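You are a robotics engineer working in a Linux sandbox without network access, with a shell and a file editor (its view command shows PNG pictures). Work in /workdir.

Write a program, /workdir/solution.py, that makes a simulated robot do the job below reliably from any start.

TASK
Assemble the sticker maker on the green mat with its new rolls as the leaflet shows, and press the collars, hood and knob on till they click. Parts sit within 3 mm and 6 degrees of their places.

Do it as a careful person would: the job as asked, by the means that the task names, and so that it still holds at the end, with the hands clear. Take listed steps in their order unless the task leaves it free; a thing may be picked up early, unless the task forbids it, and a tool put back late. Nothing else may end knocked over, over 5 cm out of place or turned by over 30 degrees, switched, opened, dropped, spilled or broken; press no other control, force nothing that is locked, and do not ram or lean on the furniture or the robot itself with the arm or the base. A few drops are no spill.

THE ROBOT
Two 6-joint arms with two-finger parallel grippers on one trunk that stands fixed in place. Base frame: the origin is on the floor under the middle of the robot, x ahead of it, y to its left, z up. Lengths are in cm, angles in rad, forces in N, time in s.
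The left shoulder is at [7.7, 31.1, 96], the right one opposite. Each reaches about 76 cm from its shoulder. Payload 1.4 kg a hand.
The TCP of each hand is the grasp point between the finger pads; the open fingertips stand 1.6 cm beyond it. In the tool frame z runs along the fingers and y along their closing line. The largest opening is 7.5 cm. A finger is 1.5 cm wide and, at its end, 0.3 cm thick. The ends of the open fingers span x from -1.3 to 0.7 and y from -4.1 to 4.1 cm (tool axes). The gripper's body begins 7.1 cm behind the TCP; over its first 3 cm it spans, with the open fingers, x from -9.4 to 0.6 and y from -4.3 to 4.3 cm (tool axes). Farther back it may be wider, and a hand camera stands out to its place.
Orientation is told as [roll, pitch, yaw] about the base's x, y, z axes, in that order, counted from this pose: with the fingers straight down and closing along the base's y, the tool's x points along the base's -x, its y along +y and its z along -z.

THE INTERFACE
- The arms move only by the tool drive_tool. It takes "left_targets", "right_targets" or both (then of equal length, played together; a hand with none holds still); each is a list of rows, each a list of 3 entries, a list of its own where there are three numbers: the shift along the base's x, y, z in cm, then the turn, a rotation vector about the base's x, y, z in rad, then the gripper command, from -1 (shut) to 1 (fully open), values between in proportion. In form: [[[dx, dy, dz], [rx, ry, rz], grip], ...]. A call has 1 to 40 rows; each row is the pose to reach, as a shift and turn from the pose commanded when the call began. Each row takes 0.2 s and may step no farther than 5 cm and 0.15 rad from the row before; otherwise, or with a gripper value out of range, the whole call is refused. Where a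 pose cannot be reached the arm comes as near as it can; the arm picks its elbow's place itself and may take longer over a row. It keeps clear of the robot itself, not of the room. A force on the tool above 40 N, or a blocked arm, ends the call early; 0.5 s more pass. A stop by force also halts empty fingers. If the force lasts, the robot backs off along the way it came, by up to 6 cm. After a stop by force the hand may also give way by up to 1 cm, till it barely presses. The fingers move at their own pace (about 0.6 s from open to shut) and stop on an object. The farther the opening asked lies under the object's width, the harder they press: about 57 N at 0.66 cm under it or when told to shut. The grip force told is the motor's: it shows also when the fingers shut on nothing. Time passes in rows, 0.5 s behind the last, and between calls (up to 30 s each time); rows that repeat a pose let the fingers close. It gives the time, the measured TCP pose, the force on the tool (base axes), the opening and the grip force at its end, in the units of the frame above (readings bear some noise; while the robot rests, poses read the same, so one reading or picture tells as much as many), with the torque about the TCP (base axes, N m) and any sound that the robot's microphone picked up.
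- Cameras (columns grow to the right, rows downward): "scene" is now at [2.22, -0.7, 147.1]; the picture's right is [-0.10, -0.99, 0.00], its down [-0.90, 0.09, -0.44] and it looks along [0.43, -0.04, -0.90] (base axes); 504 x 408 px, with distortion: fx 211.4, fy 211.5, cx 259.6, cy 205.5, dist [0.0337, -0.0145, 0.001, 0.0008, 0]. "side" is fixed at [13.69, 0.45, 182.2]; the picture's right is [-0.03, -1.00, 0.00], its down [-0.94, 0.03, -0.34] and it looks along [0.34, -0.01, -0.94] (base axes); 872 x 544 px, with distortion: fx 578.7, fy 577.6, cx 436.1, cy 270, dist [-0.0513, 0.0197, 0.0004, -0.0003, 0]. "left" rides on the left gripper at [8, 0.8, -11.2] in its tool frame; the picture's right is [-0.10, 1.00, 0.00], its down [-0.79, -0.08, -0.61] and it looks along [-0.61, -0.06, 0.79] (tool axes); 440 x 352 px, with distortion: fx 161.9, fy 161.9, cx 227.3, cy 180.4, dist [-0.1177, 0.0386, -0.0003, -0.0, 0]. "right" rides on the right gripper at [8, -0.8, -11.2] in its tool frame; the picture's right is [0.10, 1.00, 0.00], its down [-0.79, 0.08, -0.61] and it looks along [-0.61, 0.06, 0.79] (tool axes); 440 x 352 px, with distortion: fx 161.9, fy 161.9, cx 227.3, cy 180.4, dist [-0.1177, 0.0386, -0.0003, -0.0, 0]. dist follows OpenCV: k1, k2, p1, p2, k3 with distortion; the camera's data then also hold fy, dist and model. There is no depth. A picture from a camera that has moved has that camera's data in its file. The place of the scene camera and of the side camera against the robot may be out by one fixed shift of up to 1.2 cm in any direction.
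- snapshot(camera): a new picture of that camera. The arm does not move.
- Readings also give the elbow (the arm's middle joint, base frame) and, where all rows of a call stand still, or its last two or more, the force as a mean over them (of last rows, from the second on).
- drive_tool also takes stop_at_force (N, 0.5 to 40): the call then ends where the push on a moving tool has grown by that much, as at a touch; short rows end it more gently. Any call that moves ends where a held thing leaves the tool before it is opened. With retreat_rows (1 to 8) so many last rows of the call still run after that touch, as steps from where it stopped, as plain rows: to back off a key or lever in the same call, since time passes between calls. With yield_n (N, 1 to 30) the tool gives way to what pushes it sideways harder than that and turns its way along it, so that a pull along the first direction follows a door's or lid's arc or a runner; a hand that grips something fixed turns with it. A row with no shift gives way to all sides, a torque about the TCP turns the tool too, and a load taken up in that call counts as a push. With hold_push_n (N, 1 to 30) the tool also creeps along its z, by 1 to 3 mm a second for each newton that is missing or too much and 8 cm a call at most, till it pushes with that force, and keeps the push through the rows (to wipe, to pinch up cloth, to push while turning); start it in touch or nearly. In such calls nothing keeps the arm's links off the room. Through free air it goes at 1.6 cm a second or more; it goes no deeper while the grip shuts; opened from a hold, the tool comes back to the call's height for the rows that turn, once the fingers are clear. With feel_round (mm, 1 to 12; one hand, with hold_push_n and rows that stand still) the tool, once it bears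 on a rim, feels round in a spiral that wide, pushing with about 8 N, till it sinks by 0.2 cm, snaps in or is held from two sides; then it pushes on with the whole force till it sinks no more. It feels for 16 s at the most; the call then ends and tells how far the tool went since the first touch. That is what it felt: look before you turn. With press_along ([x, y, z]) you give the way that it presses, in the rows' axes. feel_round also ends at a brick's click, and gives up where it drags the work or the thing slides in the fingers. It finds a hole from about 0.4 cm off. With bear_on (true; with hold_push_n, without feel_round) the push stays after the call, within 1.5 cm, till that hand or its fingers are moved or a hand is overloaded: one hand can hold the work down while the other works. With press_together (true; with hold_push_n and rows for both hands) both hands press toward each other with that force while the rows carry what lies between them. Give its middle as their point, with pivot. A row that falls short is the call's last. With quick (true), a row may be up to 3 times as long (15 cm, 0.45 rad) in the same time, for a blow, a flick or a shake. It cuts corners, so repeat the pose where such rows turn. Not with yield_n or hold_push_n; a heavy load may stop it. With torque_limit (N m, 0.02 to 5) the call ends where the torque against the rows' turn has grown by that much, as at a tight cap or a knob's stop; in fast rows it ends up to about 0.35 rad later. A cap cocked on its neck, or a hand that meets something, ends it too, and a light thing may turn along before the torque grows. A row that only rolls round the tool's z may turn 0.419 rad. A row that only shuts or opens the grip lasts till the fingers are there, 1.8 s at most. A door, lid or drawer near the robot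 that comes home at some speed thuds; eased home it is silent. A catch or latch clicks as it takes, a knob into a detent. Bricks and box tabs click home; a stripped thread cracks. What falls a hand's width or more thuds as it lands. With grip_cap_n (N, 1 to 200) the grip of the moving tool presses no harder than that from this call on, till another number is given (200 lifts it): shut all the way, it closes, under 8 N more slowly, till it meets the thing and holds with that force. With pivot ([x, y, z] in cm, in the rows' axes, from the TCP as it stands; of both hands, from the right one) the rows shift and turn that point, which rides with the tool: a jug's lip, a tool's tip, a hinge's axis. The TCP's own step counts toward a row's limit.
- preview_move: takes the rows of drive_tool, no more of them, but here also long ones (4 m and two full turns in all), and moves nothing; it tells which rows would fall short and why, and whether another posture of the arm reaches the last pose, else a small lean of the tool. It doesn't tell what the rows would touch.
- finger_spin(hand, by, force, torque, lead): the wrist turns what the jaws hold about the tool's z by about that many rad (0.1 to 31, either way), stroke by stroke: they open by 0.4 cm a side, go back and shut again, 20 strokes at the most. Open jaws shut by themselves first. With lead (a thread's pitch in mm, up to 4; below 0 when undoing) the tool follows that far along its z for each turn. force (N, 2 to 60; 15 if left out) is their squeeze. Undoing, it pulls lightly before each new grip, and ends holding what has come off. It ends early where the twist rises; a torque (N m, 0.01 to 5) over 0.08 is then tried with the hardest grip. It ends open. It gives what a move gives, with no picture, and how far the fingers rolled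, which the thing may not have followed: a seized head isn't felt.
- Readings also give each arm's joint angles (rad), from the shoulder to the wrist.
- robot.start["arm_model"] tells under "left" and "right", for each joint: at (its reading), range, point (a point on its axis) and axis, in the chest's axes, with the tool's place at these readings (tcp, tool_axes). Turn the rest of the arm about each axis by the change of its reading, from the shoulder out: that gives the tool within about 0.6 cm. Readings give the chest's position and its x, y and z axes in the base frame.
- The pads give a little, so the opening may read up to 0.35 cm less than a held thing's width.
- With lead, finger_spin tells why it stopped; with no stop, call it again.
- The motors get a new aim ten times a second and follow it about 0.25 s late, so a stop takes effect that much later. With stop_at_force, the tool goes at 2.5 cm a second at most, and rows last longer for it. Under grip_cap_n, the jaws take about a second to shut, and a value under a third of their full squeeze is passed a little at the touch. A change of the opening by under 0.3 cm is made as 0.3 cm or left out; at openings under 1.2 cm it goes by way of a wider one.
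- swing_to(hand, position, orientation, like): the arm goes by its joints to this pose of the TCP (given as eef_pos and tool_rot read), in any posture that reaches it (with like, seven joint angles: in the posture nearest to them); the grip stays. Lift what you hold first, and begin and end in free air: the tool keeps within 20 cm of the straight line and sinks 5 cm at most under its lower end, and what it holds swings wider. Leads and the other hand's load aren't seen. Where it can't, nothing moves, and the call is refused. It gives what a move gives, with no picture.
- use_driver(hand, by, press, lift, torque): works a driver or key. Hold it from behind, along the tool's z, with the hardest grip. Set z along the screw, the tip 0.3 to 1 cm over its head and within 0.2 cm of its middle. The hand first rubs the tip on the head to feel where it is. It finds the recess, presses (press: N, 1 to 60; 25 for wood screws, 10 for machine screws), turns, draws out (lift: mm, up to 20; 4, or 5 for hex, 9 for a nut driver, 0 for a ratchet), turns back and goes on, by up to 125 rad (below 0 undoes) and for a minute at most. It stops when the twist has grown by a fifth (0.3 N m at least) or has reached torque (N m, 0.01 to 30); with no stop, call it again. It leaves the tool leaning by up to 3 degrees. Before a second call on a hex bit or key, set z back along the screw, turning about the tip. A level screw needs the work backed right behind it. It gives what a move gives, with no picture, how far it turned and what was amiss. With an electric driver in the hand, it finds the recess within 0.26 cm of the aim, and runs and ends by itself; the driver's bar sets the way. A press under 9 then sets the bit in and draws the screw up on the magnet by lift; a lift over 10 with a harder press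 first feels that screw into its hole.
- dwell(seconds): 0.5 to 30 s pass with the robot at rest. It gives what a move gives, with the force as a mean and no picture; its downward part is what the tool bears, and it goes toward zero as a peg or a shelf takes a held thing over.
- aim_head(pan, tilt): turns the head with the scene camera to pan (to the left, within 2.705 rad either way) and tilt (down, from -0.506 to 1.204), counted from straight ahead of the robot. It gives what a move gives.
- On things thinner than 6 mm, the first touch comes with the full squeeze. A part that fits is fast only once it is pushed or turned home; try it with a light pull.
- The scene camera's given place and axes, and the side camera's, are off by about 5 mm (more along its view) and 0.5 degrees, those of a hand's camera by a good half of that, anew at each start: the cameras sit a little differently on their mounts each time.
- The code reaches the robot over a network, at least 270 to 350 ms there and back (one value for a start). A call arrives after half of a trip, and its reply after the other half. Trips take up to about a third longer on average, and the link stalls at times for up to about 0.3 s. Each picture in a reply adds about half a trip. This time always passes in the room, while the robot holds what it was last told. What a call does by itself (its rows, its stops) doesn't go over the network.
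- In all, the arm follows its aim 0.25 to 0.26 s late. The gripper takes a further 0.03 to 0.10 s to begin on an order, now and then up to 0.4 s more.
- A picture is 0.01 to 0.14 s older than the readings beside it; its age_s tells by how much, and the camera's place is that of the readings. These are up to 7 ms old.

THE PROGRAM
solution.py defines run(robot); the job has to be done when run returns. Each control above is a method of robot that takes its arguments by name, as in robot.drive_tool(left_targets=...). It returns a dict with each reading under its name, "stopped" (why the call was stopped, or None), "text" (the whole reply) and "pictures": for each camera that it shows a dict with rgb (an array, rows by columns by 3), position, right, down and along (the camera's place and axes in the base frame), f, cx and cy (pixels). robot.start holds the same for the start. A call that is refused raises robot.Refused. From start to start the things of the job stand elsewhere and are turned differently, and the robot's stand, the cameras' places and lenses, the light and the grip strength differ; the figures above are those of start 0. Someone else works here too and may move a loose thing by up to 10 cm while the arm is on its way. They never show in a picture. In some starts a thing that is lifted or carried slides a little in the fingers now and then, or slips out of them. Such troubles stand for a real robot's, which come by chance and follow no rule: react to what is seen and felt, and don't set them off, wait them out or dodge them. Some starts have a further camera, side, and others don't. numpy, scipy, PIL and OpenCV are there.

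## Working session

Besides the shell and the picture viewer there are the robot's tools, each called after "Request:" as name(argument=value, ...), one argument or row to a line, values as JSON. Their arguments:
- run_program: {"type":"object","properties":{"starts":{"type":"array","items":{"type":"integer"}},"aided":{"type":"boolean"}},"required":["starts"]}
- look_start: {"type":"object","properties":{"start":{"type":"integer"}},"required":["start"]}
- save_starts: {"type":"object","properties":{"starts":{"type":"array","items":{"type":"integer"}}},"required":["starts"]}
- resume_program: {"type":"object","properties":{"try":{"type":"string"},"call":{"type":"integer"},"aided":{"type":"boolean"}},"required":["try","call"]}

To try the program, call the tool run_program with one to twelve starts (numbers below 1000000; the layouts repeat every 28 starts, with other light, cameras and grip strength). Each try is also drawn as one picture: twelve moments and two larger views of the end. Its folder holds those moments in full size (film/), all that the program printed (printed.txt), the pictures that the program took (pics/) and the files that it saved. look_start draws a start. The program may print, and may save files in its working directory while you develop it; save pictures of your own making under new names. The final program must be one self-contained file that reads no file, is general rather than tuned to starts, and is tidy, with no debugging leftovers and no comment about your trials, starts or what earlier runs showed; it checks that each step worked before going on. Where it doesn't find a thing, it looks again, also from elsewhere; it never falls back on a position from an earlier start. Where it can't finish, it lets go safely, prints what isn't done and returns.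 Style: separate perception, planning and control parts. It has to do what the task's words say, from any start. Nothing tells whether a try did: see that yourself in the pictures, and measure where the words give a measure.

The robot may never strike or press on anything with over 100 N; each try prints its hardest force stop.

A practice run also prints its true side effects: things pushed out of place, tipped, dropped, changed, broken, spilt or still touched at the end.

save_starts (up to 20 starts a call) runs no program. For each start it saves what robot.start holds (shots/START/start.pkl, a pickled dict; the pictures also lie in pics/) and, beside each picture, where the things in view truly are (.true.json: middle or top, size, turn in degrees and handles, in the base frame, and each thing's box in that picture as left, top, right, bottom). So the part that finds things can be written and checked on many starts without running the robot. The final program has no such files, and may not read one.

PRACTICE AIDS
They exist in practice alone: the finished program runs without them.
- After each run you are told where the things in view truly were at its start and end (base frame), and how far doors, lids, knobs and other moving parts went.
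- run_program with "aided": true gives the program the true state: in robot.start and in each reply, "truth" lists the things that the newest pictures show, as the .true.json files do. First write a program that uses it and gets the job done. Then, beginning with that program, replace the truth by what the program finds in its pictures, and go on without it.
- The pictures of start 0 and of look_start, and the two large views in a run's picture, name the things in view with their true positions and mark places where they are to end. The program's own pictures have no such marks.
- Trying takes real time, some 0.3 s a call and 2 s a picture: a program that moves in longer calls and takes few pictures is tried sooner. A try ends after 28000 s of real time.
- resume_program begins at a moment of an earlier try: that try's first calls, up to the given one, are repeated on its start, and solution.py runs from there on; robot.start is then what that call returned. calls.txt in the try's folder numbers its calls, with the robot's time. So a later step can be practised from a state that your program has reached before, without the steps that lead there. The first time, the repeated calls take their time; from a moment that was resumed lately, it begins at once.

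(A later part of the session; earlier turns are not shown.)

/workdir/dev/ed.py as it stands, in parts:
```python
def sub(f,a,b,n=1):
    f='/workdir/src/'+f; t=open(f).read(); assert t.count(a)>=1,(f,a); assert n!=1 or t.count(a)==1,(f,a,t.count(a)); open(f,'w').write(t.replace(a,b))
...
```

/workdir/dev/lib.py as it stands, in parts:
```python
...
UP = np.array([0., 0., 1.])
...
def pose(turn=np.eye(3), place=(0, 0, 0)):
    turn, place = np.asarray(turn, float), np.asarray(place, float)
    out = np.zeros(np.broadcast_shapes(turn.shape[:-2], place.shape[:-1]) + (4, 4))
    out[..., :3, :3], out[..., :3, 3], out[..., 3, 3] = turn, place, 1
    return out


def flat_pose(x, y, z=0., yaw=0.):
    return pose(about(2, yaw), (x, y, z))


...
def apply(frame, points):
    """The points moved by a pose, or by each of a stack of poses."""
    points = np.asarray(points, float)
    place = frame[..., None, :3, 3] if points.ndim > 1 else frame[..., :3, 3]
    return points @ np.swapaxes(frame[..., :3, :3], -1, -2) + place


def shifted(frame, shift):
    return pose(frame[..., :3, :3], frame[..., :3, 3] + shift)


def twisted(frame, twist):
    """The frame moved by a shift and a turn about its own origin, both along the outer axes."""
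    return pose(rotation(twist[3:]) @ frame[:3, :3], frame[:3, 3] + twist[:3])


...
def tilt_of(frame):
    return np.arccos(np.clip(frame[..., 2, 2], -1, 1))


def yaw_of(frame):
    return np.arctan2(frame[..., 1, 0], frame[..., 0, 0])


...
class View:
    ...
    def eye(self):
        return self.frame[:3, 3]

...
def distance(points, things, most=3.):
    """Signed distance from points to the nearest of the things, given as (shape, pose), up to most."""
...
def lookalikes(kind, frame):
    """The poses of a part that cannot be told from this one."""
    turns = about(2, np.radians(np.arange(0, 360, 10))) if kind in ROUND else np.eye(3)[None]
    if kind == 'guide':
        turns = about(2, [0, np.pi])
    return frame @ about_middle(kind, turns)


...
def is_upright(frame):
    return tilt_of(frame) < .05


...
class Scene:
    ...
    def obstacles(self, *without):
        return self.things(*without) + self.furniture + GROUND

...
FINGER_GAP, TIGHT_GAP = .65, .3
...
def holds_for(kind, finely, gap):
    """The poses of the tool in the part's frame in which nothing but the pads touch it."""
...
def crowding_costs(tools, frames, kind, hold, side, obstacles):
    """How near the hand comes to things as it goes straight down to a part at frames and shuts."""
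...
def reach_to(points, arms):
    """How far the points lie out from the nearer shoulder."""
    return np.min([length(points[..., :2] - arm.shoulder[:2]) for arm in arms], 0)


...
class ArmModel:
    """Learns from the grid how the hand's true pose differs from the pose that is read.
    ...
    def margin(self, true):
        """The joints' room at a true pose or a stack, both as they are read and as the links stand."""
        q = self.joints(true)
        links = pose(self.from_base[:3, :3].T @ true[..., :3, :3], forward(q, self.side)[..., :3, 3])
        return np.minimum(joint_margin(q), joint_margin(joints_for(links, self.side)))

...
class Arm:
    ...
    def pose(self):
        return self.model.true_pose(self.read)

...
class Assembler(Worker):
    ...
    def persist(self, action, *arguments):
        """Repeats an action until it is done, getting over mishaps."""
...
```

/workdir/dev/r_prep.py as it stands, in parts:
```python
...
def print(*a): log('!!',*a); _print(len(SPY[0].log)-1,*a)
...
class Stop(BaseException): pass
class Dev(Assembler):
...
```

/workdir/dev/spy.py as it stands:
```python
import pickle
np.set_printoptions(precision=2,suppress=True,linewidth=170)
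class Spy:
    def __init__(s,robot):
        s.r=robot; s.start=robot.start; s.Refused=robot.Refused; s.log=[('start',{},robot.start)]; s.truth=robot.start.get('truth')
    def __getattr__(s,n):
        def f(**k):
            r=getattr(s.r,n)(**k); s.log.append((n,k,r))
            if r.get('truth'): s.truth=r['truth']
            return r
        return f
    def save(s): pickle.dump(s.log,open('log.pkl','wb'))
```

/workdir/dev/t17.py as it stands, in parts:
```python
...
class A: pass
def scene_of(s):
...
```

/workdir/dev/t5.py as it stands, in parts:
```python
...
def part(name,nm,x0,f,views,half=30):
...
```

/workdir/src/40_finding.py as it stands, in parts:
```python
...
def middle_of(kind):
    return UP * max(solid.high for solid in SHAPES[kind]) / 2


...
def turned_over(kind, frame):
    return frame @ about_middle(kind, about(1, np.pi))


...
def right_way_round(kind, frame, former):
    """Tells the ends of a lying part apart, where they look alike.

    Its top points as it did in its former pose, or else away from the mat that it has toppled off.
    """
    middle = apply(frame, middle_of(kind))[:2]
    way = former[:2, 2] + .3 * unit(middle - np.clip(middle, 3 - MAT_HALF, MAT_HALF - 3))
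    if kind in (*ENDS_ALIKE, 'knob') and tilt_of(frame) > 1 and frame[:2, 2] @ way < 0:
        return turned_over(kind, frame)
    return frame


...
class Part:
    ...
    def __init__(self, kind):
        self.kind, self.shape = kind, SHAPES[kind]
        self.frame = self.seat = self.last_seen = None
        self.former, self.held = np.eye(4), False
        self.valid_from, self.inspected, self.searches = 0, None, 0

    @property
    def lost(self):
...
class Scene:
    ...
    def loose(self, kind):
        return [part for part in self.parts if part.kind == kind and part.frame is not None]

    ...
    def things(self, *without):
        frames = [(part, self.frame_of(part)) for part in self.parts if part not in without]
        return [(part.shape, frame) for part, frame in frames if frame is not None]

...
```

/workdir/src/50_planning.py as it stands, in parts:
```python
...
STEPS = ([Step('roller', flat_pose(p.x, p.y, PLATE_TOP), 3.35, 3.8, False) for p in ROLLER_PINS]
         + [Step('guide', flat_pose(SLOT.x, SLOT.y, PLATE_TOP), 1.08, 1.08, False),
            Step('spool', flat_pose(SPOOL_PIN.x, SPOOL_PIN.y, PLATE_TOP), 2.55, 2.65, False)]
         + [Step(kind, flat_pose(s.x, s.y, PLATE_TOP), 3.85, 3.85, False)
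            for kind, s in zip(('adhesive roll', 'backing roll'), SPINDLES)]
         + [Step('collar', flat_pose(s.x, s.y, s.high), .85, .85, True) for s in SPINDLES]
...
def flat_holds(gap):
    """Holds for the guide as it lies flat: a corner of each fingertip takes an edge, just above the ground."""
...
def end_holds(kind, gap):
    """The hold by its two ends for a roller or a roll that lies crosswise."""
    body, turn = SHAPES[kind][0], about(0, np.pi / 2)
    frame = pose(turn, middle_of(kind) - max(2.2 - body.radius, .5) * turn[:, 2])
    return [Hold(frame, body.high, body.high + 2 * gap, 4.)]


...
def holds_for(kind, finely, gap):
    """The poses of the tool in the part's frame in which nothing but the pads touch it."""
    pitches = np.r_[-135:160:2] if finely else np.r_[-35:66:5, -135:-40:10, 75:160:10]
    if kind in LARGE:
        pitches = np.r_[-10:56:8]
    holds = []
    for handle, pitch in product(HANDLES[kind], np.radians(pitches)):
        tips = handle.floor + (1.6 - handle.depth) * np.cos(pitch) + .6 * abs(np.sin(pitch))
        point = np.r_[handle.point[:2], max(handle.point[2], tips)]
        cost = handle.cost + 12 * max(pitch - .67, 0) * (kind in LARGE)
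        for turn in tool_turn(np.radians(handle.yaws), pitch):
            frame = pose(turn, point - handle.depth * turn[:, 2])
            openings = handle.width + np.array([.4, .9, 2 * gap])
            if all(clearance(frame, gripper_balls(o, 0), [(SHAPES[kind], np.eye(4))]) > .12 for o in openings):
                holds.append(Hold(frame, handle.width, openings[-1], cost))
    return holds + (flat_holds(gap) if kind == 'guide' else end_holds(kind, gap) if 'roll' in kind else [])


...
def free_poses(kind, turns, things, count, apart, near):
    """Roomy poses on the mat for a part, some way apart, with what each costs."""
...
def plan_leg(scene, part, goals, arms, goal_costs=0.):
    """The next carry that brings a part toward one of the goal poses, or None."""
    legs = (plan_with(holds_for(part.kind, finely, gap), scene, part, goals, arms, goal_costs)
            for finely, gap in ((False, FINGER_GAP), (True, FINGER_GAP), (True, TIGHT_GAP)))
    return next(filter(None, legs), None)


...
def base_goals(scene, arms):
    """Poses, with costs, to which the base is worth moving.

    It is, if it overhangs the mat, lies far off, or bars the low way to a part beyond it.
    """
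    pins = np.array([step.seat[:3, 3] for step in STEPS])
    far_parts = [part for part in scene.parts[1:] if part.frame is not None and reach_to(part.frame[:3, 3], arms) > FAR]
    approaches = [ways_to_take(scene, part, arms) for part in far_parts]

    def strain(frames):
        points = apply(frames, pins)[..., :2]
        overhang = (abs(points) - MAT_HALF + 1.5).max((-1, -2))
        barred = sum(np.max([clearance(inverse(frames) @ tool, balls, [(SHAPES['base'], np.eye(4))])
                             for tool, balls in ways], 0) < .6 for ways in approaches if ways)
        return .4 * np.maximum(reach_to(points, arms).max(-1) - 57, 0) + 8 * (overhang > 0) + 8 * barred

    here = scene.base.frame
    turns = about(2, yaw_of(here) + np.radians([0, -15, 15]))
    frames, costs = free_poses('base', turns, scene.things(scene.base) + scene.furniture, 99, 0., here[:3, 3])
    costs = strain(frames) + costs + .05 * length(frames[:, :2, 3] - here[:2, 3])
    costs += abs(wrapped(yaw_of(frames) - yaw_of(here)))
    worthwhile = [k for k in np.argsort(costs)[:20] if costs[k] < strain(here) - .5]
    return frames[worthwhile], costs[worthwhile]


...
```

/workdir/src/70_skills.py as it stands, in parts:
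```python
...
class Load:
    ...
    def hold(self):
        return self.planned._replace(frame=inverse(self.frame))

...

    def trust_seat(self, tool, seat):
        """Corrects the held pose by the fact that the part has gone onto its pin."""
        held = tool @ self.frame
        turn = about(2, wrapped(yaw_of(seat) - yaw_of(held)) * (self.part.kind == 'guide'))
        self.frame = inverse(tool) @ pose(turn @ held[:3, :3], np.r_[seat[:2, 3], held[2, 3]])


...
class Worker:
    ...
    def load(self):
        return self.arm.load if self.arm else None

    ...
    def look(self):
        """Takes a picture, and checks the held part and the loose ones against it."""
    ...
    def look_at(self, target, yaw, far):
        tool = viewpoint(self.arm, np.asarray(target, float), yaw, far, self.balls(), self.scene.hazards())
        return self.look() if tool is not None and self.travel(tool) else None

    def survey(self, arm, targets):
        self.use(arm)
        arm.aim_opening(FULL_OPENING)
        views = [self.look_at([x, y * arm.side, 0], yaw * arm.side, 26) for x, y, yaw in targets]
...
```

```bash
cd /workdir/dev; cat build.py; cat t83.py; cat t84.py; cat t85.py; cat r_prep.py; cat r_drop.py; grep -n "collar" ../src/30_shapes.py; sed -n '/^def lookalikes/,/^def /p;/^def turned_over/,/^def /p;/^def is_upright/,/^def /p;/^def rested/,/^def /p' ../src/30_shapes.py
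```

```text
import glob,sys,os,re
def text(upto=None):
    return ''.join(open(f).read() for f in sorted(glob.glob('/workdir/src/[0-9]*.py')))
def final(t):
    t=t.replace('    def note(self, *facts):\n        pass\n\n','')
    t=re.sub(r'(?m)^ *self\.note\(.*\n','',t)
    assert 'note(' not in t
    compile(t,'solution.py','exec')
    return t.rstrip()+'\n'
if __name__=='__main__':
    t=text(); open('/workdir/dev/lib.py','w').write(t)
    if len(sys.argv)>1 and sys.argv[1]=='final': open('/workdir/solution.py','w').write(final(t))
    elif len(sys.argv)>1: open('/workdir/solution.py','w').write(t+'\n'+open('/workdir/dev/spy.py').read()+'\n'+open(sys.argv[1]).read())
    print(len(t.split('\n')),'lines')
from t17 import *
A.mount=pose(np.eye(3),[8,0,-11.2])
def lean(leg,T): return np.degrees(np.arccos(-(T@leg.hold.frame)[2,2]))
def settle(kind,put):
    return put if tilt_of(put)>1 else flat_pose(*put[:2,3],0,yaw_of(put))
def near(s):
    sc,arms,mat=scene_of(s); out='%d:'%s; t0=time.time()
    goals,costs=base_goals(sc,arms); leg=plan_leg(sc,sc.base,goals,arms,costs) if len(goals) else None
    if leg: sc.base.frame=leg.put
    t0=time.time()
    for p in sc.parts[1:]:
        if is_upright(p.frame):
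            for it in range(3):
                leg=plan_nearer(sc,p,arms)
                if not leg: break
                out+=' %s %s->%s l%.0f/%.0f t%.0f'%(p.kind,p.frame[:2,3].round(),leg.put[:2,3].round(),lean(leg,leg.take),lean(leg,leg.put),np.degrees(tilt_of(leg.put))); p.frame=settle(p.kind,leg.put)
    return out+' %.0fs'%(time.time()-t0)
def flip(s):
    rng=np.random.default_rng(s); sc,arms,mat=scene_of(s); knob=[p for p in sc.parts if p.kind=='knob'][0]; t0=time.time()
    for step in STEPS[:-1]:
        p=[p for p in sc.parts if p.kind==step.kind and p.seat is None][0]; p.seat=step.seat; p.frame=None
    while True:
        knob.frame=turned_over('knob',flat_pose(rng.uniform(-14,8),rng.uniform(-24,24),0))
        if distance(apply(knob.frame,middle_of('knob')),sc.things(knob)+sc.furniture,9.)>2.5: break
    out='%d %s gap %.1f:'%(s,knob.frame[:2,3].round(),distance(apply(knob.frame,middle_of('knob')),sc.things(knob),20.))
    for it in range(6):
        leg=plan_leg(sc,knob,sc.goals(STEPS[-1]),arms)
        if not leg: return out+' FAIL'
        out+=' [%s z%.2f l%.0f/%.0f t%.0f]'%(leg.arm.name[0],apply(leg.hold.frame,UP)[2],lean(leg,leg.take),lean(leg,leg.put),np.degrees(tilt_of(leg.put)))
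        if leg.last: break
        knob.frame=settle('knob',leg.put)
    return out+' %.0fs'%(time.time()-t0)
if __name__=='__main__':
    from multiprocessing import Pool
    P=Pool(2)
    for o in P.imap(globals()[sys.argv[1]],range(int(sys.argv[2]))):
        if sys.argv[1]=='flip' or '->' in o: print(o,flush=True)
from t17 import *
A.mount=pose(np.eye(3),[8,0,-11.2])
def one(a):
    s,seed=a; rng=np.random.default_rng(seed); sc,arms,mat=scene_of(s); t0=time.time(); out='%d/%d:'%a
    m=shifted(mat,rng.normal(0,.35,3))
    for arm in arms: arm.model=ArmModel(arm.side,shifted(m,rng.normal(0,.15,3)))
    sc.furniture[0]=(sc.furniture[0][0],shifted(sc.furniture[0][1],[rng.normal(0,.5),0,0]))
    for p in sc.parts:
        if not is_upright(p.frame): p.frame=twisted(p.frame,np.r_[rng.normal(0,[.1,.1,.06]),rng.normal(0,.025,3)])
    for r in range(3):
        goals,costs=base_goals(sc,arms); leg=plan_leg(sc,sc.base,goals,arms,costs) if len(goals) else None
        if leg: out+=' B%d%s'%(r,leg.put[:2,3].round()); sc.base.frame=shifted(leg.put,np.r_[rng.normal(0,.25,2),0])
        for step in STEPS:
            for it in range(6):
                leg=None
                for p in sc.loose(step.kind):
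                    if p.kind not in ROUND or is_upright(p.frame): leg=plan_nearer(sc,p,arms); out+=' N'+p.kind[:3] if leg else ''
                    else: leg=plan_leg(sc,p,sc.goals(step),arms); out+=' %s%d%s'%(p.kind[:3],r,'' if leg else '-NONE')
                    if leg: p.frame=leg.put if tilt_of(leg.put)>1 else flat_pose(*leg.put[:2,3],0,yaw_of(leg.put)); break
                if not leg: break
    left=[p.kind for p in sc.parts if not is_upright(p.frame)]
    return out+(' LEFT %s'%left if left else '')+' %.0fs'%(time.time()-t0)
if __name__=='__main__':
    from multiprocessing import Pool
    for o in Pool(2).imap(one,[(9,k) for k in range(24)]+[(4,k) for k in range(6)]): print(o,flush=True)
from t17 import *
A.mount=pose(np.eye(3),[8,0,-11.2])
def one(seed):
    s=9; rng=np.random.default_rng(seed); sc,arms,mat=scene_of(s); out=''
    m=shifted(mat,rng.normal(0,.35,3))
    for arm in arms: arm.model=ArmModel(arm.side,shifted(m,rng.normal(0,.15,3)))
    sc.furniture[0]=(sc.furniture[0][0],shifted(sc.furniture[0][1],[rng.normal(0,.5),0,0]))
    for p in sc.parts:
        if not is_upright(p.frame): p.frame=twisted(p.frame,np.r_[rng.normal(0,[.1,.1,.06]),rng.normal(0,.025,3)])
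    knob=[p for p in sc.parts if p.kind=='knob'][0]
    goals,costs=base_goals(sc,arms); leg=plan_leg(sc,sc.base,goals,arms,costs); sc.base.frame=leg.put
    out+='%d %s yaw %.0f goals %s\n'%(seed,leg.put[:2,3],np.degrees(yaw_of(leg.put)),[(*g[:2,3].round().tolist(),round(float(c),1)) for g,c in zip(goals,costs)][:5])
    for t,b in ways_to_take(sc,knob,arms):
        h=inverse(knob.frame)@t
        out+='   way y%.0f lean %.0f pitch %.0f z%.2f gap %.2f lifts %s\n'%(np.degrees(np.arctan2(t[1,2],t[0,2])),np.degrees(np.arccos(-t[2,2])),np.degrees(np.arccos(-h[2,2])),apply(h,UP)[2],clearance(t,b,[(SHAPES['base'],sc.base.frame)]),clearance(shifted(t,np.outer([.8,2,3.5,5],UP)),b,[(SHAPES['base'],sc.base.frame)]).round(1))
    return out
if __name__=='__main__':
    from multiprocessing import Pool
    for o in Pool(2).imap(one,[3,8,9,13,0,2]): print(o,flush=True)
import time as _time, traceback, io, builtins
KIND={'sticker maker base':'base','adhesive roll':'adhesive roll','pinch roller':'roller','backing paper roll':'backing roll','take-up spool':'spool','exit guide':'guide','retaining collar':'collar','clear hood':'hood','winding knob':'knob'}
LOG=open('log.txt','w',buffering=1); _print=builtins.print; SPY=[None]; MAT=[None]
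def log(*a): _print('%4d'%(len(SPY[0].log)-1),*a,file=LOG)
def print(*a): log('!!',*a); _print(len(SPY[0].log)-1,*a)
def mm(t): return '[%s | %s]'%(' '.join('%.1f'%x for x in t[:3]*10),' '.join('%.1f'%x for x in np.degrees(t[3:])))
def desc(T): return 'y%.0f p%.0f'%(np.degrees(np.arctan2(-T[0,1],T[1,1])),np.degrees(np.arcsin(-T[2,0])))
def terr(kind,frame):
    T=SPY[0].log[-1][2].get('truth') or []
    for n,k,r in SPY[0].log:
        if MAT[0] is not None: break
        for t in r.get('truth') or []:
            if 'board' in t['name']: MAT[0]=flat_pose(*t['centre'],np.radians(t['yaw']+90))
    if MAT[0] is None: return ''
    c=apply(frame,middle_of(kind)); o=[(apply(inverse(MAT[0]),t['centre'])-c,t['tilt']) for t in T if KIND.get(t['name'])==kind]
    if not o: return 'T?'
    d,tl=min(o,key=lambda x:length(x[0])); return 'T(%s t%.0f/%.0f)'%(' '.join('%.1f'%x for x in d*10),tl,np.degrees(tilt_of(frame)))
class Stop(BaseException): pass
class Dev(Assembler):
    def note(s,tag,*f):
        if tag=='inhand': log('   inhand',f[0] if f[0].any() else '','w%.2f'%s.arm.width,terr(f[1].part.kind,s.tool_in(f[2])@f[1].frame),'' if f[2].on_grid else 'OFFGRID')
        elif tag in('refit','seated'): log('  ',tag,f[0].kind,mm(f[1]),'%.2f n%d'%(f[2].support,f[2].count),terr(f[0].kind,f[2].frame) if f[0].kind!='base' else '','' if f[3].on_grid else 'OFFGRID',*[[float(x) for x in y] for y in f[4:]])
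        elif tag=='leg': l=f[1]; log('LEG',f[0].kind,l.arm.name,'c%.1f w%.1f'%(l.cost,l.hold.width),'take',desc(l.take@l.hold.frame),l.take[:2,3],'t%.0f'%np.degrees(tilt_of(l.take)),'put',desc(l.put@l.hold.frame),l.put[:2,3],'t%.0f'%np.degrees(tilt_of(l.put)),'' if l.last else 'relay')
        elif tag=='press': r=SPY[0].log[-1][2]; log('   press',*f,r[s.arm.name+'_wrist_force'])
        else: log('  ',tag,*[mm(x) if np.shape(x)==(6,) else x for x in f])
    def look(s):
        if len(SPY[0].log)>900: raise Stop()
        return Assembler.look(s)
VIEWS=[]; ME=[]; _look=Arm.look
def spy_look(arm,glass):
    v=_look(arm,glass); s=ME[0]
    VIEWS.append(dict(v.__dict__,rgb=None,labels=None,tinted=None,taken=None,blocked=np.packbits(v.blocked),call=len(SPY[0].log)-1,arm=arm.name,mount=arm.mount,mat_colour=arm.mat_colour,tints=[np.median(arm.tints or [MAT_TINT],0)],width_=arm.width,load=s.load and (s.load.part.kind,s.load.frame),things=[(p.kind,s.scene.frame_of(p)) for p in s.scene.parts])); return v
Arm.look=spy_look
def run(robot):
    SPY[0]=robot=Spy(robot); t0=_time.process_time(); a=Dev(robot); ME.append(a)
    try:
        for stage in (a.assemble, lambda: a.persist(a.withdraw)):
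            try: stage()
            except Impasse as e: print('Cannot go on:',e)
        print('LEFT',[st.kind for st in STEPS if not a.scene.fitted(st)])
    except (Exception,Stop): print(traceback.format_exc()[-900:])
    finally:
        log('cpu %.0f'%(_time.process_time()-t0))
        for i,(n,k,r) in enumerate(robot.log):
            if n=='dwell': log('dwell',i)
            if n=='drive_tool' and 'reach' in r['text']: log('short',i,[l[:100] for l in r['text'].split('\n') if 'reach' in l])
        robot.save(); pickle.dump((inverse(a.arms[0].model.from_base),VIEWS),open('views.pkl','wb'))

def _stop(s,step): raise Stop()
Dev.advance=_stop
_mr=Assembler.make_ready
def _make_ready(s,step):
    if step.kind=='knob':
        for p in s.scene.parts:
            if p.kind=='knob': log('KNOB',None if p.frame is None else (p.frame[:3,3].round(1),terr('knob',p.frame)),'base',s.scene.base.frame is not None and s.scene.base.frame[:2,3].round(1))
    return _mr(s,step)
Dev.make_ready=_make_ready
_pick=Assembler.pick
def _pk(s,part,leg):
    s.note('leg',part,leg); return _pick(s,part,leg)
Dev.pick=_pk
_run0=run
def run(robot):
    pics=robot.start.setdefault('pictures',{})
    for n in ('left','right'):
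        if n not in pics: pics[n]=robot.snapshot(camera=n)['pictures'][n]
    _run0(robot)
import time as _time, traceback, io, builtins
KIND={'sticker maker base':'base','adhesive roll':'adhesive roll','pinch roller':'roller','backing paper roll':'backing roll','take-up spool':'spool','exit guide':'guide','retaining collar':'collar','clear hood':'hood','winding knob':'knob'}
LOG=open('log.txt','w',buffering=1); _print=builtins.print; SPY=[None]; MAT=[None]
def log(*a): _print('%4d'%(len(SPY[0].log)-1),*a,file=LOG)
def print(*a): log('!!',*a); _print(len(SPY[0].log)-1,*a)
def mm(t): return '[%s | %s]'%(' '.join('%.1f'%x for x in t[:3]*10),' '.join('%.1f'%x for x in np.degrees(t[3:])))
def desc(T): return 'y%.0f p%.0f'%(np.degrees(np.arctan2(-T[0,1],T[1,1])),np.degrees(np.arcsin(-T[2,0])))
def terr(kind,frame):
    T=SPY[0].log[-1][2].get('truth') or []
    for n,k,r in SPY[0].log:
        if MAT[0] is not None: break
        for t in r.get('truth') or []:
            if 'board' in t['name']: MAT[0]=flat_pose(*t['centre'],np.radians(t['yaw']+90))
    if MAT[0] is None: return ''
    c=apply(frame,middle_of(kind)); o=[(apply(inverse(MAT[0]),t['centre'])-c,t['tilt']) for t in T if KIND.get(t['name'])==kind]
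    if not o: return 'T?'
    d,tl=min(o,key=lambda x:length(x[0])); return 'T(%s t%.0f/%.0f)'%(' '.join('%.1f'%x for x in d*10),tl,np.degrees(tilt_of(frame)))
class Stop(BaseException): pass
class Dev(Assembler):
    def note(s,tag,*f):
        if tag=='inhand': log('   inhand',f[0] if f[0].any() else '','w%.2f'%s.arm.width,terr(f[1].part.kind,s.tool_in(f[2])@f[1].frame),'' if f[2].on_grid else 'OFFGRID')
        elif tag in('refit','seated'): log('  ',tag,f[0].kind,mm(f[1]),'%.2f n%d'%(f[2].support,f[2].count),terr(f[0].kind,f[2].frame) if f[0].kind!='base' else '','' if f[3].on_grid else 'OFFGRID',*[[float(x) for x in y] for y in f[4:]])
        elif tag=='leg': l=f[1]; log('LEG',f[0].kind,l.arm.name,'c%.1f w%.1f'%(l.cost,l.hold.width),'take',desc(l.take@l.hold.frame),l.take[:2,3],'t%.0f'%np.degrees(tilt_of(l.take)),'put',desc(l.put@l.hold.frame),l.put[:2,3],'t%.0f'%np.degrees(tilt_of(l.put)),'' if l.last else 'relay')
        elif tag=='press': r=SPY[0].log[-1][2]; log('   press',*f,r[s.arm.name+'_wrist_force'])
        else: log('  ',tag,*[mm(x) if np.shape(x)==(6,) else x for x in f])
    def look(s):
        if len(SPY[0].log)>1000: raise Stop()
        return Assembler.look(s)
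VIEWS=[]; ME=[]; _look=Arm.look
def spy_look(arm,glass):
    v=_look(arm,glass); s=ME[0]
    VIEWS.append(dict(v.__dict__,rgb=None,labels=None,tinted=None,taken=None,blocked=np.packbits(v.blocked),call=len(SPY[0].log)-1,arm=arm.name,mount=arm.mount,mat_colour=arm.mat_colour,tints=[np.median(arm.tints or [MAT_TINT],0)],width_=arm.width,load=s.load and (s.load.part.kind,s.load.frame),things=[(p.kind,s.scene.frame_of(p)) for p in s.scene.parts])); return v
Arm.look=spy_look
def run(robot):
    SPY[0]=robot=Spy(robot); t0=_time.process_time(); a=Dev(robot); ME.append(a)
    try:
        for stage in (a.assemble, lambda: a.persist(a.withdraw)):
            try: stage()
            except Impasse as e: print('Cannot go on:',e)
        print('LEFT',[st.kind for st in STEPS if not a.scene.fitted(st)])
    except (Exception,Stop): print(traceback.format_exc()[-900:])
    finally:
        log('cpu %.0f'%(_time.process_time()-t0))
        for i,(n,k,r) in enumerate(robot.log):
            if n=='dwell': log('dwell',i)
            if n=='drive_tool' and 'reach' in r['text']: log('short',i,[l[:100] for l in r['text'].split('\n') if 'reach' in l])
        robot.save(); pickle.dump((inverse(a.arms[0].model.from_base),VIEWS),open('views.pkl','wb'))

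DROPS=[]; _drive=Arm.drive; _run=run
def drop_drive(arm,twists):
    s=ME[0]
    if arm.load and len(twists)>14 and arm.load.part.kind in DROPS and not arm.load.tries:
        DROPS.remove(arm.load.part.kind); k=RNG.integers(4,8); g=float(np.clip(2*(arm.width+1.2)/FULL_OPENING-1,-1,1))
        rows=[[list(map(float,t[:3])),list(map(float,t[3:])),-1. if i<k else g] for i,t in enumerate(twists[:k+3])]
        arm.take(arm.robot.drive_tool(**{arm.name+'_targets':rows})); print('TEST DROP',arm.load.part.kind,arm.pose[:3,3].round())
        _drive(arm,[np.zeros(6)]); raise Stopped('test')
    _drive(arm,twists)
Arm.drive=drop_drive
def run(robot):
    global RNG
    RNG=np.random.default_rng(int(abs(sum(robot.start['left_eef_pos']))*100))
    DROPS.extend(RNG.choice(['roller','guide','spool','adhesive roll','backing roll','collar','hood','knob','guide','spool','knob','hood'],2,replace=False))
    _run(robot)
43:    'collar': bored(1.18, .95, .36),
```

```bash
cd /workdir; grep -c "collar does not go home" runs/*/printed.txt | grep -v ":0"; echo; grep -c "does not go home" runs/0[45]*/printed.txt | grep -v ":0"
cat > /tmp/e.py <<'EOF'
from ed import *
sub('50_planning.py',"np.radians([0, -15, 15]))\n    frames, costs = free_poses('base'","np.radians([0, -15, 15, -30, 30]))\n    frames, costs = free_poses('base'")
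sub('50_planning.py',"""    return holds + (flat_holds(gap) if kind == 'guide' else end_holds(kind, gap) if 'roll' in kind else [])
""","""    if kind == 'collar':
        return holds + [hold._replace(frame=turned_over(kind, np.eye(4)) @ hold.frame, cost=1.) for hold in holds]
    return holds + (flat_holds(gap) if kind == 'guide' else end_holds(kind, gap) if 'roll' in kind else [])
""")
sub('40_finding.py','''    """Tells the ends of a lying part apart, where they look alike.

    Its top points as it did in its former pose, or else away from the mat that it has toppled off.
    """
''','''    """Tells the ends of a part apart, where they look alike.

    Its top points as it did in its former pose, or else away from the mat that it has toppled off.
    """
    if kind == 'collar' and frame[2, 2] * former[2, 2] < -.7:
        return turned_over(kind, frame)
''')
sub('40_finding.py',"""        self.valid_from, self.inspected, self.searches = 0, None, 0
""","""        self.valid_from, self.inspected, self.searches = 0, None, 0
        self.failed_presses = 0
""")
sub('70_skills.py','''    def trust_seat(self, tool, seat):''','''    def note_no_click(self):
        """A collar looks the same from both ends, but clicks only the right way up."""
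        self.part.failed_presses += 1
        if self.part.kind == 'collar' and self.part.failed_presses % 2 == 0:
            print('The collar seems to be upside down.')
            self.frame, self.origin = turned_over('collar', self.frame), turned_over('collar', self.origin)

    def trust_seat(self, tool, seat):''')
sub('70_skills.py','''            self.look()
        return False

    def slide_home''','''            self.look()
        self.load.count_no_click()
        return False

    def slide_home''')
sub('70_skills.py','def note_no_click','def count_no_click')
EOF
cd dev; cat ed.py; PYTHONPATH=. python /tmp/e.py; python build.py
cat > t88.py <<'EOF'
from t17 import *
A.mount=pose(np.eye(3),[8,0,-11.2])
def lean(leg,T): return np.degrees(np.arccos(-(T@leg.hold.frame)[2,2]))
def settle(kind,put):
    return put if tilt_of(put)>1 else flat_pose(*put[:2,3],0,yaw_of(put))
def flip(s):
    rng=np.random.default_rng(s); sc,arms,mat=scene_of(s); t0=time.time()
    goals,costs=base_goals(sc,arms); leg=plan_leg(sc,sc.base,goals,arms,costs) if len(goals) else None
    if leg: sc.base.frame=leg.put
    for step in STEPS[:6]:
        p=[p for p in sc.parts if p.kind==step.kind and p.seat is None][0]; p.seat=step.seat; p.frame=None
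    c=sc.loose('collar')[0]; t0=time.time()
    l0=plan_leg(sc,c,sc.goals(STEPS[6]),arms); out='%d up[c%.1f %.1fs]'%(s,l0.hold.cost if l0 else -1,time.time()-t0); t0=time.time()
    while True:
        c.frame=turned_over('collar',flat_pose(rng.uniform(-14,8),rng.uniform(-24,24),0))
        if distance(apply(c.frame,middle_of('collar')),sc.things(c)+sc.furniture,9.)>2.5: break
    out+=' %s:'%(c.frame[:2,3].round())
    for it in range(6):
        leg=plan_leg(sc,c,sc.goals(STEPS[6]),arms)
        if not leg: return out+' FAIL'
        out+=' [%s c%.0f z%.2f l%.0f/%.0f t%.0f]'%(leg.arm.name[0],leg.hold.cost,apply(leg.hold.frame,1.15*UP)[2],lean(leg,leg.take),lean(leg,leg.put),np.degrees(tilt_of(leg.put)))
        if leg.last: break
        c.frame=settle('collar',leg.put)
    return out+' %.0fs'%(time.time()-t0)
if __name__=='__main__':
    from multiprocessing import Pool
    for o in Pool(2).imap(flip,range(12)): print(o,flush=True)
EOF
timeout 400 python t88.py
```

```text
runs/024_start3/printed.txt:6
runs/039_start9/printed.txt:1

runs/046_start53/printed.txt:1
def sub(f,a,b,n=1):
    f='/workdir/src/'+f; t=open(f).read(); assert t.count(a)>=1,(f,a); assert n!=1 or t.count(a)==1,(f,a,t.count(a)); open(f,'w').write(t.replace(a,b))
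def span(f,a,b,new):
    f='/workdir/src/'+f; t=open(f).read(); i=t.index(a); j=t.index(b,i+1) if b else len(t); open(f,'w').write(t[:i]+new+t[j:])
2532 lines
0 up[c0.0 19.9s] [-13. -23.]: [r c1 z-0.07 l50/40 t90] [r c0 z1.02 l35/55 t0] [l c0 z0.90 l20/20 t0] 20s
1 up[c0.0 0.3s] [-3. 22.]: [l c1 z-0.07 l55/35 t90] [l c0 z1.02 l40/50 t0] [l c0 z0.82 l10/10 t0] 41s
2 up[c0.0 0.3s] [-8.  8.]: [r c1 z-0.03 l35/55 t90] [l c0 z1.02 l35/55 t0] [l c0 z0.86 l15/15 t0] 42s
3 up[c0.0 0.1s] [-12. -13.]: [r c1 z-0.03 l35/55 t90] [l c0 z1.02 l35/55 t0] [l c0 z0.90 l20/20 t0] 23s
4 up[c0.0 0.1s] [-5. 14.]: [l c1 z-0.07 l50/40 t90] [l c0 z1.02 l35/55 t0] [r c0 z0.93 l25/25 t0] 24s
5 up[c0.0 0.5s] [ 4. 15.]: [l c1 z-0.07 l50/40 t90] [l c0 z1.02 l35/55 t0] [l c0 z0.77 l5/5 t0] 25s
6 up[c0.0 0.1s] [-13.  17.]: [l c1 z-0.07 l55/35 t90] [l c0 z1.02 l40/50 t0] [l c0 z0.93 l25/25 t0] 27s
7 up[c0.0 0.2s] [-0. 19.]: [l c1 z-0.07 l55/35 t90] [l c0 z1.02 l40/50 t0] [l c0 z0.90 l20/20 t0] 26s
8 up[c0.0 0.2s] [-7. 23.]: [l c1 z-0.03 l35/55 t90] [l c0 z1.02 l35/55 t0] [l c0 z0.90 l20/20 t0] 38s
9 up[c0.0 1.7s] [-1. 13.]: [l c1 z-0.07 l50/40 t90] [l c0 z1.02 l35/55 t0] [l c0 z0.98 l35/35 t0] 43s
10 up[c0.0 9.0s] [ 1. 16.]: [l c1 z-0.07 l50/40 t90] [l c0 z1.02 l35/55 t0] [r c0 z0.82 l10/10 t0] 12s
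11 up[c0.0 0.5s] [-11.  -0.]: [r c1 z-0.07 l55/35 t90] [l c0 z0.98 l55/35 t0] [l c0 z0.77 l5/5 t0] 16s
```

```bash
cd /workdir/dev; sed '/^def _stop/,$d' r_prep.py > r_col.py; cat >> r_col.py <<'EOF'
def _assemble(s):
    s.persist(s.find_table); s.persist(s.seat_base)
    a,b=s.scene.loose('collar')
    s.persist(s.make_ready,STEPS[6])
    for c in (a,b): c.frame=c.former=turned_over('collar',c.frame)
    s.persist(s.advance,STEPS[6]); raise Stop()
Dev.assemble=_assemble
EOF
python build.py r_col.py; (nohup python t84.py > /tmp/t84.out 2>&1 &)
```

```text
2532 lines
```

Request:
run_program(
  starts=[3,5],
  aided=true,
)

```text
start 3: the program ran to its end; ended at 783 s after 356 calls; force stops 0; side effects: none; picture: runs/061_start3/film.png
truly, at the start (base frame, cm): sticker maker base middle [54.3, 5.6, 77.8], turned 166.0 degrees; adhesive roll middle [32.2, 20.5, 76.8], turned 107.0 degrees; pinch roller middle [31.7, -2.3, 76.8], turned -68.0 degrees; backing paper roll middle [50.2, 31.5, 76.8], turned 135.0 degrees; pinch roller middle [60.8, 28.9, 76.8], turned 42.0 degrees; take-up spool middle [34.3, -22.3, 78.2], turned -95.0 degrees; exit guide middle [34.5, -3.0, 76.9], turned -90.0 degrees; retaining collar middle [29.8, -9.6, 75.4], turned 5.0 degrees; retaining collar middle [61.5, 21.0, 75.1], turned 24.0 degrees; clear hood middle [51.0, -19.2, 78.5], turned -90.0 degrees; winding knob middle [40.4, -11.7, 75.8], turned -155.0 degrees; green project board middle [45.0, 3.0, 74.9], turned -90.0 degrees
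truly, at the end (base frame, cm): sticker maker base middle [48.4, 9.5, 77.8], turned 165.0 degrees; adhesive roll middle [32.2, 20.5, 76.8], turned 107.0 degrees; pinch roller middle [31.7, -2.3, 76.8], turned -68.0 degrees; backing paper roll middle [50.2, 31.5, 76.8], turned 135.0 degrees; pinch roller middle [60.8, 28.9, 76.8], turned 42.0 degrees; take-up spool middle [34.3, -22.3, 78.2], turned -95.0 degrees; exit guide middle [34.5, -3.0, 76.9], turned -90.0 degrees; retaining collar middle [52.4, 4.9, 80.3], turned -51.0 degrees; retaining collar middle [68.2, 20.6, 74.5], turned 8.0 degrees; clear hood middle [51.0, -19.2, 78.5], turned -90.0 degrees; winding knob middle [40.4, -11.7, 75.8], turned -155.0 degrees; green project board middle [45.0, 3.0, 74.9], turned -90.0 degrees; sticker maker leaflet middle [77.6, -6.9, 87.3], turned -91.0 degrees
64 The collar is no longer where it was.
64 Note: the collar has been moved.
207 Note: the collar does not go home.
244 The collar seems to be upside down.
244 Note: the collar does not go home.
286 The collar is no longer where it was.
286 Note: the collar has been moved.
356 Traceback (most recent call last):
  File "solution.py", line 2583, in run
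    try: stage()
         ~~~~~^^
  File "solution.py", line 2599, in _assemble
    s.persist(s.advance,STEPS[6]); raise Stop()
                                   ^^^^^^^^^^^^
<run_path>.Stop

start 5: the program ran to its end; ended at 787 s after 347 calls; force stops 0; side effects: none; picture: runs/061_start5/film.png
truly, at the start (base frame, cm): sticker maker base middle [48.7, 0.0, 77.8], turned 25.0 degrees; adhesive roll middle [38.5, 22.2, 76.8], turned -105.0 degrees; pinch roller middle [57.9, 16.8, 75.0], turned 88.0 degrees; backing paper roll middle [30.4, 26.0, 76.8], turned -175.0 degrees; pinch roller middle [47.9, 33.5, 75.0], turned 12.0 degrees; take-up spool middle [23.7, 6.3, 78.2], turned 113.0 degrees; exit guide middle [28.9, -7.9, 76.9], turned -89.0 degrees; retaining collar middle [53.3, 28.9, 75.4], turned -111.0 degrees; retaining collar middle [34.3, 16.1, 75.4], turned -104.0 degrees; clear hood middle [43.7, -20.8, 78.5], turned -167.0 degrees; winding knob middle [28.9, -13.5, 75.8], turned -74.0 degrees; green project board middle [39.3, -1.8, 74.9], turned -89.0 degrees; sticker maker leaflet middle [73.7, -3.3, 87.3], turned -88.0 degrees
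truly, at the end (base frame, cm): sticker maker base middle [43.1, 2.3, 77.8], turned 25.0 degrees; adhesive roll middle [38.5, 22.2, 76.8], turned -105.0 degrees; pinch roller middle [57.9, 16.8, 75.0], turned 88.0 degrees; backing paper roll middle [30.4, 26.0, 76.8], turned -175.0 degrees; pinch roller middle [47.9, 33.5, 75.0], turned 12.0 degrees; take-up spool middle [23.7, 6.3, 78.2], turned 113.0 degrees; exit guide middle [28.9, -7.9, 76.9], turned -89.0 degrees; retaining collar middle [37.2, 3.2, 80.3], turned 148.0 degrees; retaining collar middle [34.3, 16.1, 75.4], turned -104.0 degrees; clear hood middle [43.7, -20.8, 78.5], turned -167.0 degrees; winding knob middle [28.9, -13.5, 75.8], turned -74.0 degrees; green project board middle [39.4, -1.8, 74.9], turned -89.0 degrees; sticker maker leaflet middle [73.7, -3.3, 87.3], turned -88.0 degrees
87 Note: the fingers did not shut on the collar.
133 The adhesive roll is no longer where it was.
213 Note: the collar does not go home.
246 The collar seems to be upside down.
246 Note: the collar does not go home.
277 The adhesive roll is no longer where it was.
347 Traceback (most recent call last):
  File "solution.py", line 2583, in run
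    try: stage()
         ~~~~~^^
  File "solution.py", line 2599, in _assemble
    s.persist(s.advance,STEPS[6]); raise Stop()
                                   ^^^^^^^^^^^^
<run_path>.Stop
```

```bash
cat /tmp/t84.out; cd /workdir/runs; for r in 061_start3 061_start5; do echo == $r; grep -E "LEG|!!|pressed" $r/log.txt | cut -c1-170; done
```

```text
9/0: B0[ 0. -8.] kno0 13s
9/1: B0[ 8. 14.] kno0 8s
9/2: B0[ 6. 10.] kno0 11s
9/3: B0[ 0. -4.] kno0-NONE kno1-NONE kno2-NONE LEFT ['knob'] 63s
9/4: B0[ 8. 14.] kno0 14s
9/5: B0[ 0. -8.] kno0 5s
9/6: B0[ 8. 14.] kno0 9s
9/7: B0[ 6. 10.] kno0 13s
9/8: B0[ 0. -4.] kno0-NONE kno1-NONE kno2-NONE LEFT ['knob'] 68s
9/9: B0[ 0. -4.] kno0-NONE kno1-NONE kno2-NONE LEFT ['knob'] 68s
9/10: B0[ 0. -8.] kno0 11s
9/11: B0[ 8. 14.] kno0 7s
9/12: B0[ 8. 14.] kno0 7s
9/13: B0[ 0. -4.] kno0-NONE kno1-NONE kno2-NONE LEFT ['knob'] 74s
9/14: B0[ 8. 14.] kno0 15s
9/15: B0[ 8. 14.] kno0 6s
9/16: B0[ 8. 14.] kno0 7s
9/17: B0[ 8. 14.] kno0 18s
9/18: B0[ 8. 14.] kno0 16s
9/19: B0[ 8. 14.] kno0 12s
9/20: B0[ 6. 10.] kno0 5s
9/21: B0[ 8. 14.] kno0 21s
9/22: B0[ 0. -8.] kno0 4s
9/23: B0[ 0. -8.] kno0 4s
4/0: rol0 spo0 spo0 adh0 21s
4/1: rol0 spo0 spo0 adh0 24s
4/2: rol0 spo0 spo0 adh0 25s
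4/3: rol0 spo0 spo0 adh0 13s
4/4: rol0 spo0 spo0 adh0 10s
4/5: rol0 spo0 spo0 adh0 9s
== 061_start3
  34 LEG base left c5.1 w2.7 take y-14 p22 [9.34 2.51] t0 put y-14 p22 [4. 6.] t0 
  64 !! The collar is no longer where it was.
  64 !! Note: the collar has been moved.
  85 LEG collar right c20.3 w2.4 take y130 p-35 [-15.18 -12.59] t180 put y135 p55 [-11.66   5.66] t90 relay
 115 LEG collar left c12.7 w2.4 take y-46 p55 [-10.9    6.39] t90 put y-130 p-35 [-12.   8.] t0 relay
 152 LEG collar left c5.2 w2.4 take y-10 p25 [-12.09   8.19] t0 put y-24 p25 [8.17 1.6 ] t0 
 190    pressed [-0.5 -0.7 -0.3 | -0.2 0.0 -0.2]
 198    pressed [1.0 0.5 -0.2 | -0.1 0.2 -0.1]
 206    pressed [1.1 1.1 -0.1 | 0.1 0.5 0.0]
 207 !! Note: the collar does not go home.
 227    pressed [1.5 -1.0 -0.4 | -0.9 0.0 0.0]
 235    pressed [2.2 -1.3 -0.3 | -0.6 0.2 -0.0]
 243    pressed [2.8 -0.6 -0.2 | -0.6 0.2 0.1]
 244 !! The collar seems to be upside down.
 244 !! Note: the collar does not go home.
 260 LEG collar right c20.5 w2.4 take y160 p-35 [-12.16   8.1 ] t180 put y45 p55 [-10.34  27.66] t90 relay
 286 !! The collar is no longer where it was.
 286 !! Note: the collar has been moved.
 301 LEG collar left c12.7 w2.4 take y44 p-34 [-9.66 27.22] t90 put y-60 p55 [-2. 22.] t0 relay
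 322 LEG collar left c5.5 w2.4 take y-0 p25 [-1.92 21.98] t0 put y15 p25 [7.77 1.86] t0 
 354    pressed [0.1 0.7 0.0 | -0.3 -0.3 -0.2]
 356 !! Traceback (most recent call last):
== 061_start5
  32 LEG base right c5.1 w2.7 take y24 p22 [9.34 1.81] t0 put y24 p22 [4. 4.] t0 
  67 LEG collar left c19.0 w2.4 take y-35 p55 [14.33 30.63] t180 put y45 p-35 [ 2.34 16.34] t90 relay
  87 !! Note: the fingers did not shut on the collar.
 101 LEG collar left c19.1 w2.4 take y97 p-35 [14.32 30.63] t180 put y45 p55 [ 1.66 15.66] t90 relay
 131 LEG collar left c11.2 w2.4 take y45 p-35 [ 1.57 15.81] t90 put y-60 p55 [10. 22.] t0 relay
 133 !! The adhesive roll is no longer where it was.
 165 LEG collar left c4.4 w2.4 take y-20 p5 [ 9.97 22.03] t0 put y-46 p5 [-2.01  5.09] t0 
 196    pressed [1.2 0.3 1.9 | 0.2 -0.2 0.1]
 204    pressed [0.8 0.7 -0.5 | 0.2 -0.1 0.1]
 212    pressed [0.6 -0.0 0.2 | -0.0 -0.3 0.1]
 213 !! Note: the collar does not go home.
 229    pressed [0.5 0.5 0.9 | -0.0 0.2 -0.0]
 237    pressed [-0.6 -0.0 0.2 | 0.1 -0.2 -0.0]
 245    pressed [-0.3 -0.4 0.6 | 0.1 -0.0 -0.1]
 246 !! The collar seems to be upside down.
 246 !! Note: the collar does not go home.
 261 LEG collar left c19.2 w2.4 take y-58 p55 [ 9.99 22.07] t180 put y45 p-35 [ 2.34 16.34] t90 relay
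 277 !! The adhesive roll is no longer where it was.
 293 LEG collar left c11.4 w2.4 take y46 p55 [ 2.48 16.15] t90 put y60 p-35 [ 4. 18.] t0 relay
 316 LEG collar left c4.5 w2.4 take y-20 p0 [ 3.97 18.04] t0 put y-96 p0 [-2.1   5.08] t0 
 345    pressed [1.2 -0.3 0.3 | 0.1 -0.3 -0.2]
 347 !! Traceback (most recent call last):
```

```bash
cd /workdir/dev; cat > t89.py <<'EOF'
from t17 import *
import lib
A.mount=pose(np.eye(3),[8,0,-11.2])
def one(seed):
    s=9; rng=np.random.default_rng(seed); sc,arms,mat=scene_of(s); out=''
    m=shifted(mat,rng.normal(0,.35,3))
    for arm in arms: arm.model=ArmModel(arm.side,shifted(m,rng.normal(0,.15,3)))
    sc.furniture[0]=(sc.furniture[0][0],shifted(sc.furniture[0][1],[rng.normal(0,.5),0,0]))
    for p in sc.parts:
        if not is_upright(p.frame): p.frame=twisted(p.frame,np.r_[rng.normal(0,[.1,.1,.06]),rng.normal(0,.025,3)])
    knob=[p for p in sc.parts if p.kind=='knob'][0]
    out+='%d dm %s knob %s tilt %.0f reach %.1f base %s yaw %.0f\n'%(seed,(m-mat)[:3,3].round(2),knob.frame[:3,3].round(1),np.degrees(tilt_of(knob.frame)),reach_to(knob.frame[:3,3],arms),sc.base.frame[:2,3].round(1),np.degrees(yaw_of(sc.base.frame)))
    if seed==3: out+=' '.join('%s%s'%(p.kind[:4],p.frame[:2,3].round()) for p in sc.parts)+'\n'
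    for gap in (FINGER_GAP,):
        holds=holds_for('knob',True,gap); fr=lookalikes('knob',knob.frame)
        tools=fr@np.array([h.frame for h in holds])[:,None]
        lean=np.degrees(np.arccos(-tools[...,2,2])); slant=abs(tools[...,2,1])
        for arm in arms:
            ok=(lean<75)&(slant<.45); idx=np.argwhere(ok); T=tools[ok]
            mg=np.minimum(arm.model.margin(T),arm.model.margin(shifted(T,5*UP))+.03)
            n=0
            for k in np.argsort(-mg)[:400]:
                if mg[k]<-.03 or n>=5: break
                h=holds[idx[k][0]]
                c=crowding_costs(T[k][None],fr[idx[k][1]][None],'knob',h,arm.side,sc.obstacles(knob,sc.base))[0]
                if np.isfinite(c):
                    n+=1; out+='   %s margin %.3f (%.3f) lean %.0f slant %.2f yaw %.0f crowd %.1f\n'%(arm.name,mg[k],arm.model.margin(T[k]),lean[ok][k],slant[ok][k],np.degrees(np.arctan2(T[k][1,2],T[k][0,2])),c)
    return out
if __name__=='__main__':
    from multiprocessing import Pool
    for o in Pool(2).imap(one,[3,8,13,0,1,2]): print(o,flush=True)
EOF
timeout 200 python t89.py; sed -n '/def margin/,/^    def /p' ../src/10_geometry.py
```

```text
3 dm [ 0.71 -0.89  0.15] knob [16.7 -2.1 -0.3] tilt 21 reach 70.4 base [ 3.5 -0.1] yaw -90
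base[ 4. -0.] hood[  8. -25.] guid[-10.  -6.] adhe[ 4. 28.] back[-4. 17.] spoo[-12.   1.] knob[17. -2.] coll[-11.  10.] coll[-13.  24.] roll[-14.  15.] roll[-6. 25.]
   left margin -0.009 (-0.009) lean 54 slant 0.14 yaw -25 crowd 0.1
   left margin -0.020 (-0.020) lean 53 slant 0.08 yaw -13 crowd 0.0
   left margin -0.024 (-0.024) lean 53 slant 0.08 yaw -13 crowd 0.2
   left margin -0.025 (-0.025) lean 53 slant 0.08 yaw -13 crowd 0.1
   left margin -0.030 (-0.030) lean 52 slant 0.14 yaw -25 crowd 0.0

8 dm [-0.61 -0.47 -0.48] knob [16.7 -2.1 -0.2] tilt 21 reach 70.5 base [ 3.5 -0.1] yaw -90
   left margin 0.121 (0.121) lean 55 slant 0.09 yaw -21 crowd 0.1
   left margin 0.112 (0.112) lean 55 slant 0.09 yaw -21 crowd 0.2
   left margin 0.087 (0.087) lean 54 slant 0.03 yaw -9 crowd 0.0
   left margin 0.077 (0.077) lean 53 slant 0.09 yaw -22 crowd 0.0
   left margin 0.074 (0.074) lean 54 slant 0.03 yaw -9 crowd 0.1

13 dm [ 0.64 -1.08  0.34] knob [16.7 -2.1 -0.2] tilt 23 reach 70.4 base [ 3.5 -0.1] yaw -90
   left margin -0.014 (-0.014) lean 54 slant 0.05 yaw -12 crowd 0.1
   left margin -0.018 (-0.018) lean 54 slant 0.05 yaw -12 crowd 0.2
   left margin -0.022 (-0.022) lean 53 slant 0.12 yaw -24 crowd 0.0
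   left margin -0.026 (-0.026) lean 53 slant 0.12 yaw -24 crowd 0.1

0 dm [ 0.04 -0.05  0.22] knob [16.6 -2.1 -0.4] tilt 20 reach 70.3 base [ 3.5 -0.1] yaw -90
   left margin 0.094 (0.094) lean 54 slant 0.12 yaw -25 crowd 0.2
   left margin 0.068 (0.068) lean 53 slant 0.07 yaw -13 crowd 0.1
   left margin 0.051 (0.051) lean 53 slant 0.07 yaw -13 crowd 0.1
   left margin -0.000 (-0.000) lean 52 slant 0.12 yaw -25 crowd 0.0
   left margin -0.001 (-0.001) lean 55 slant 0.01 yaw -1 crowd 0.2

1 dm [0.12 0.29 0.12] knob [16.6 -2.1 -0.3] tilt 21 reach 70.4 base [ 3.5 -0.1] yaw -90
   left margin 0.108 (0.108) lean 54 slant 0.07 yaw -11 crowd 0.1
   left margin 0.098 (0.098) lean 54 slant 0.07 yaw -11 crowd 0.2
   left margin 0.093 (0.093) lean 53 slant 0.13 yaw -23 crowd 0.1
   left margin 0.081 (0.081) lean 53 slant 0.13 yaw -23 crowd 0.1
   left margin 0.055 (0.055) lean 52 slant 0.07 yaw -11 crowd 0.0

2 dm [ 0.07 -0.18 -0.14] knob [16.7 -2.1 -0.3] tilt 23 reach 70.5 base [ 3.5 -0.1] yaw -90
   left margin 0.109 (0.109) lean 54 slant 0.15 yaw -25 crowd 0.2
   left margin 0.083 (0.083) lean 53 slant 0.09 yaw -13 crowd 0.0
   left margin 0.072 (0.072) lean 53 slant 0.09 yaw -13 crowd 0.2
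   left margin 0.070 (0.070) lean 53 slant 0.09 yaw -13 crowd 0.1
   left margin 0.055 (0.055) lean 52 slant 0.15 yaw -25 crowd 0.0
```

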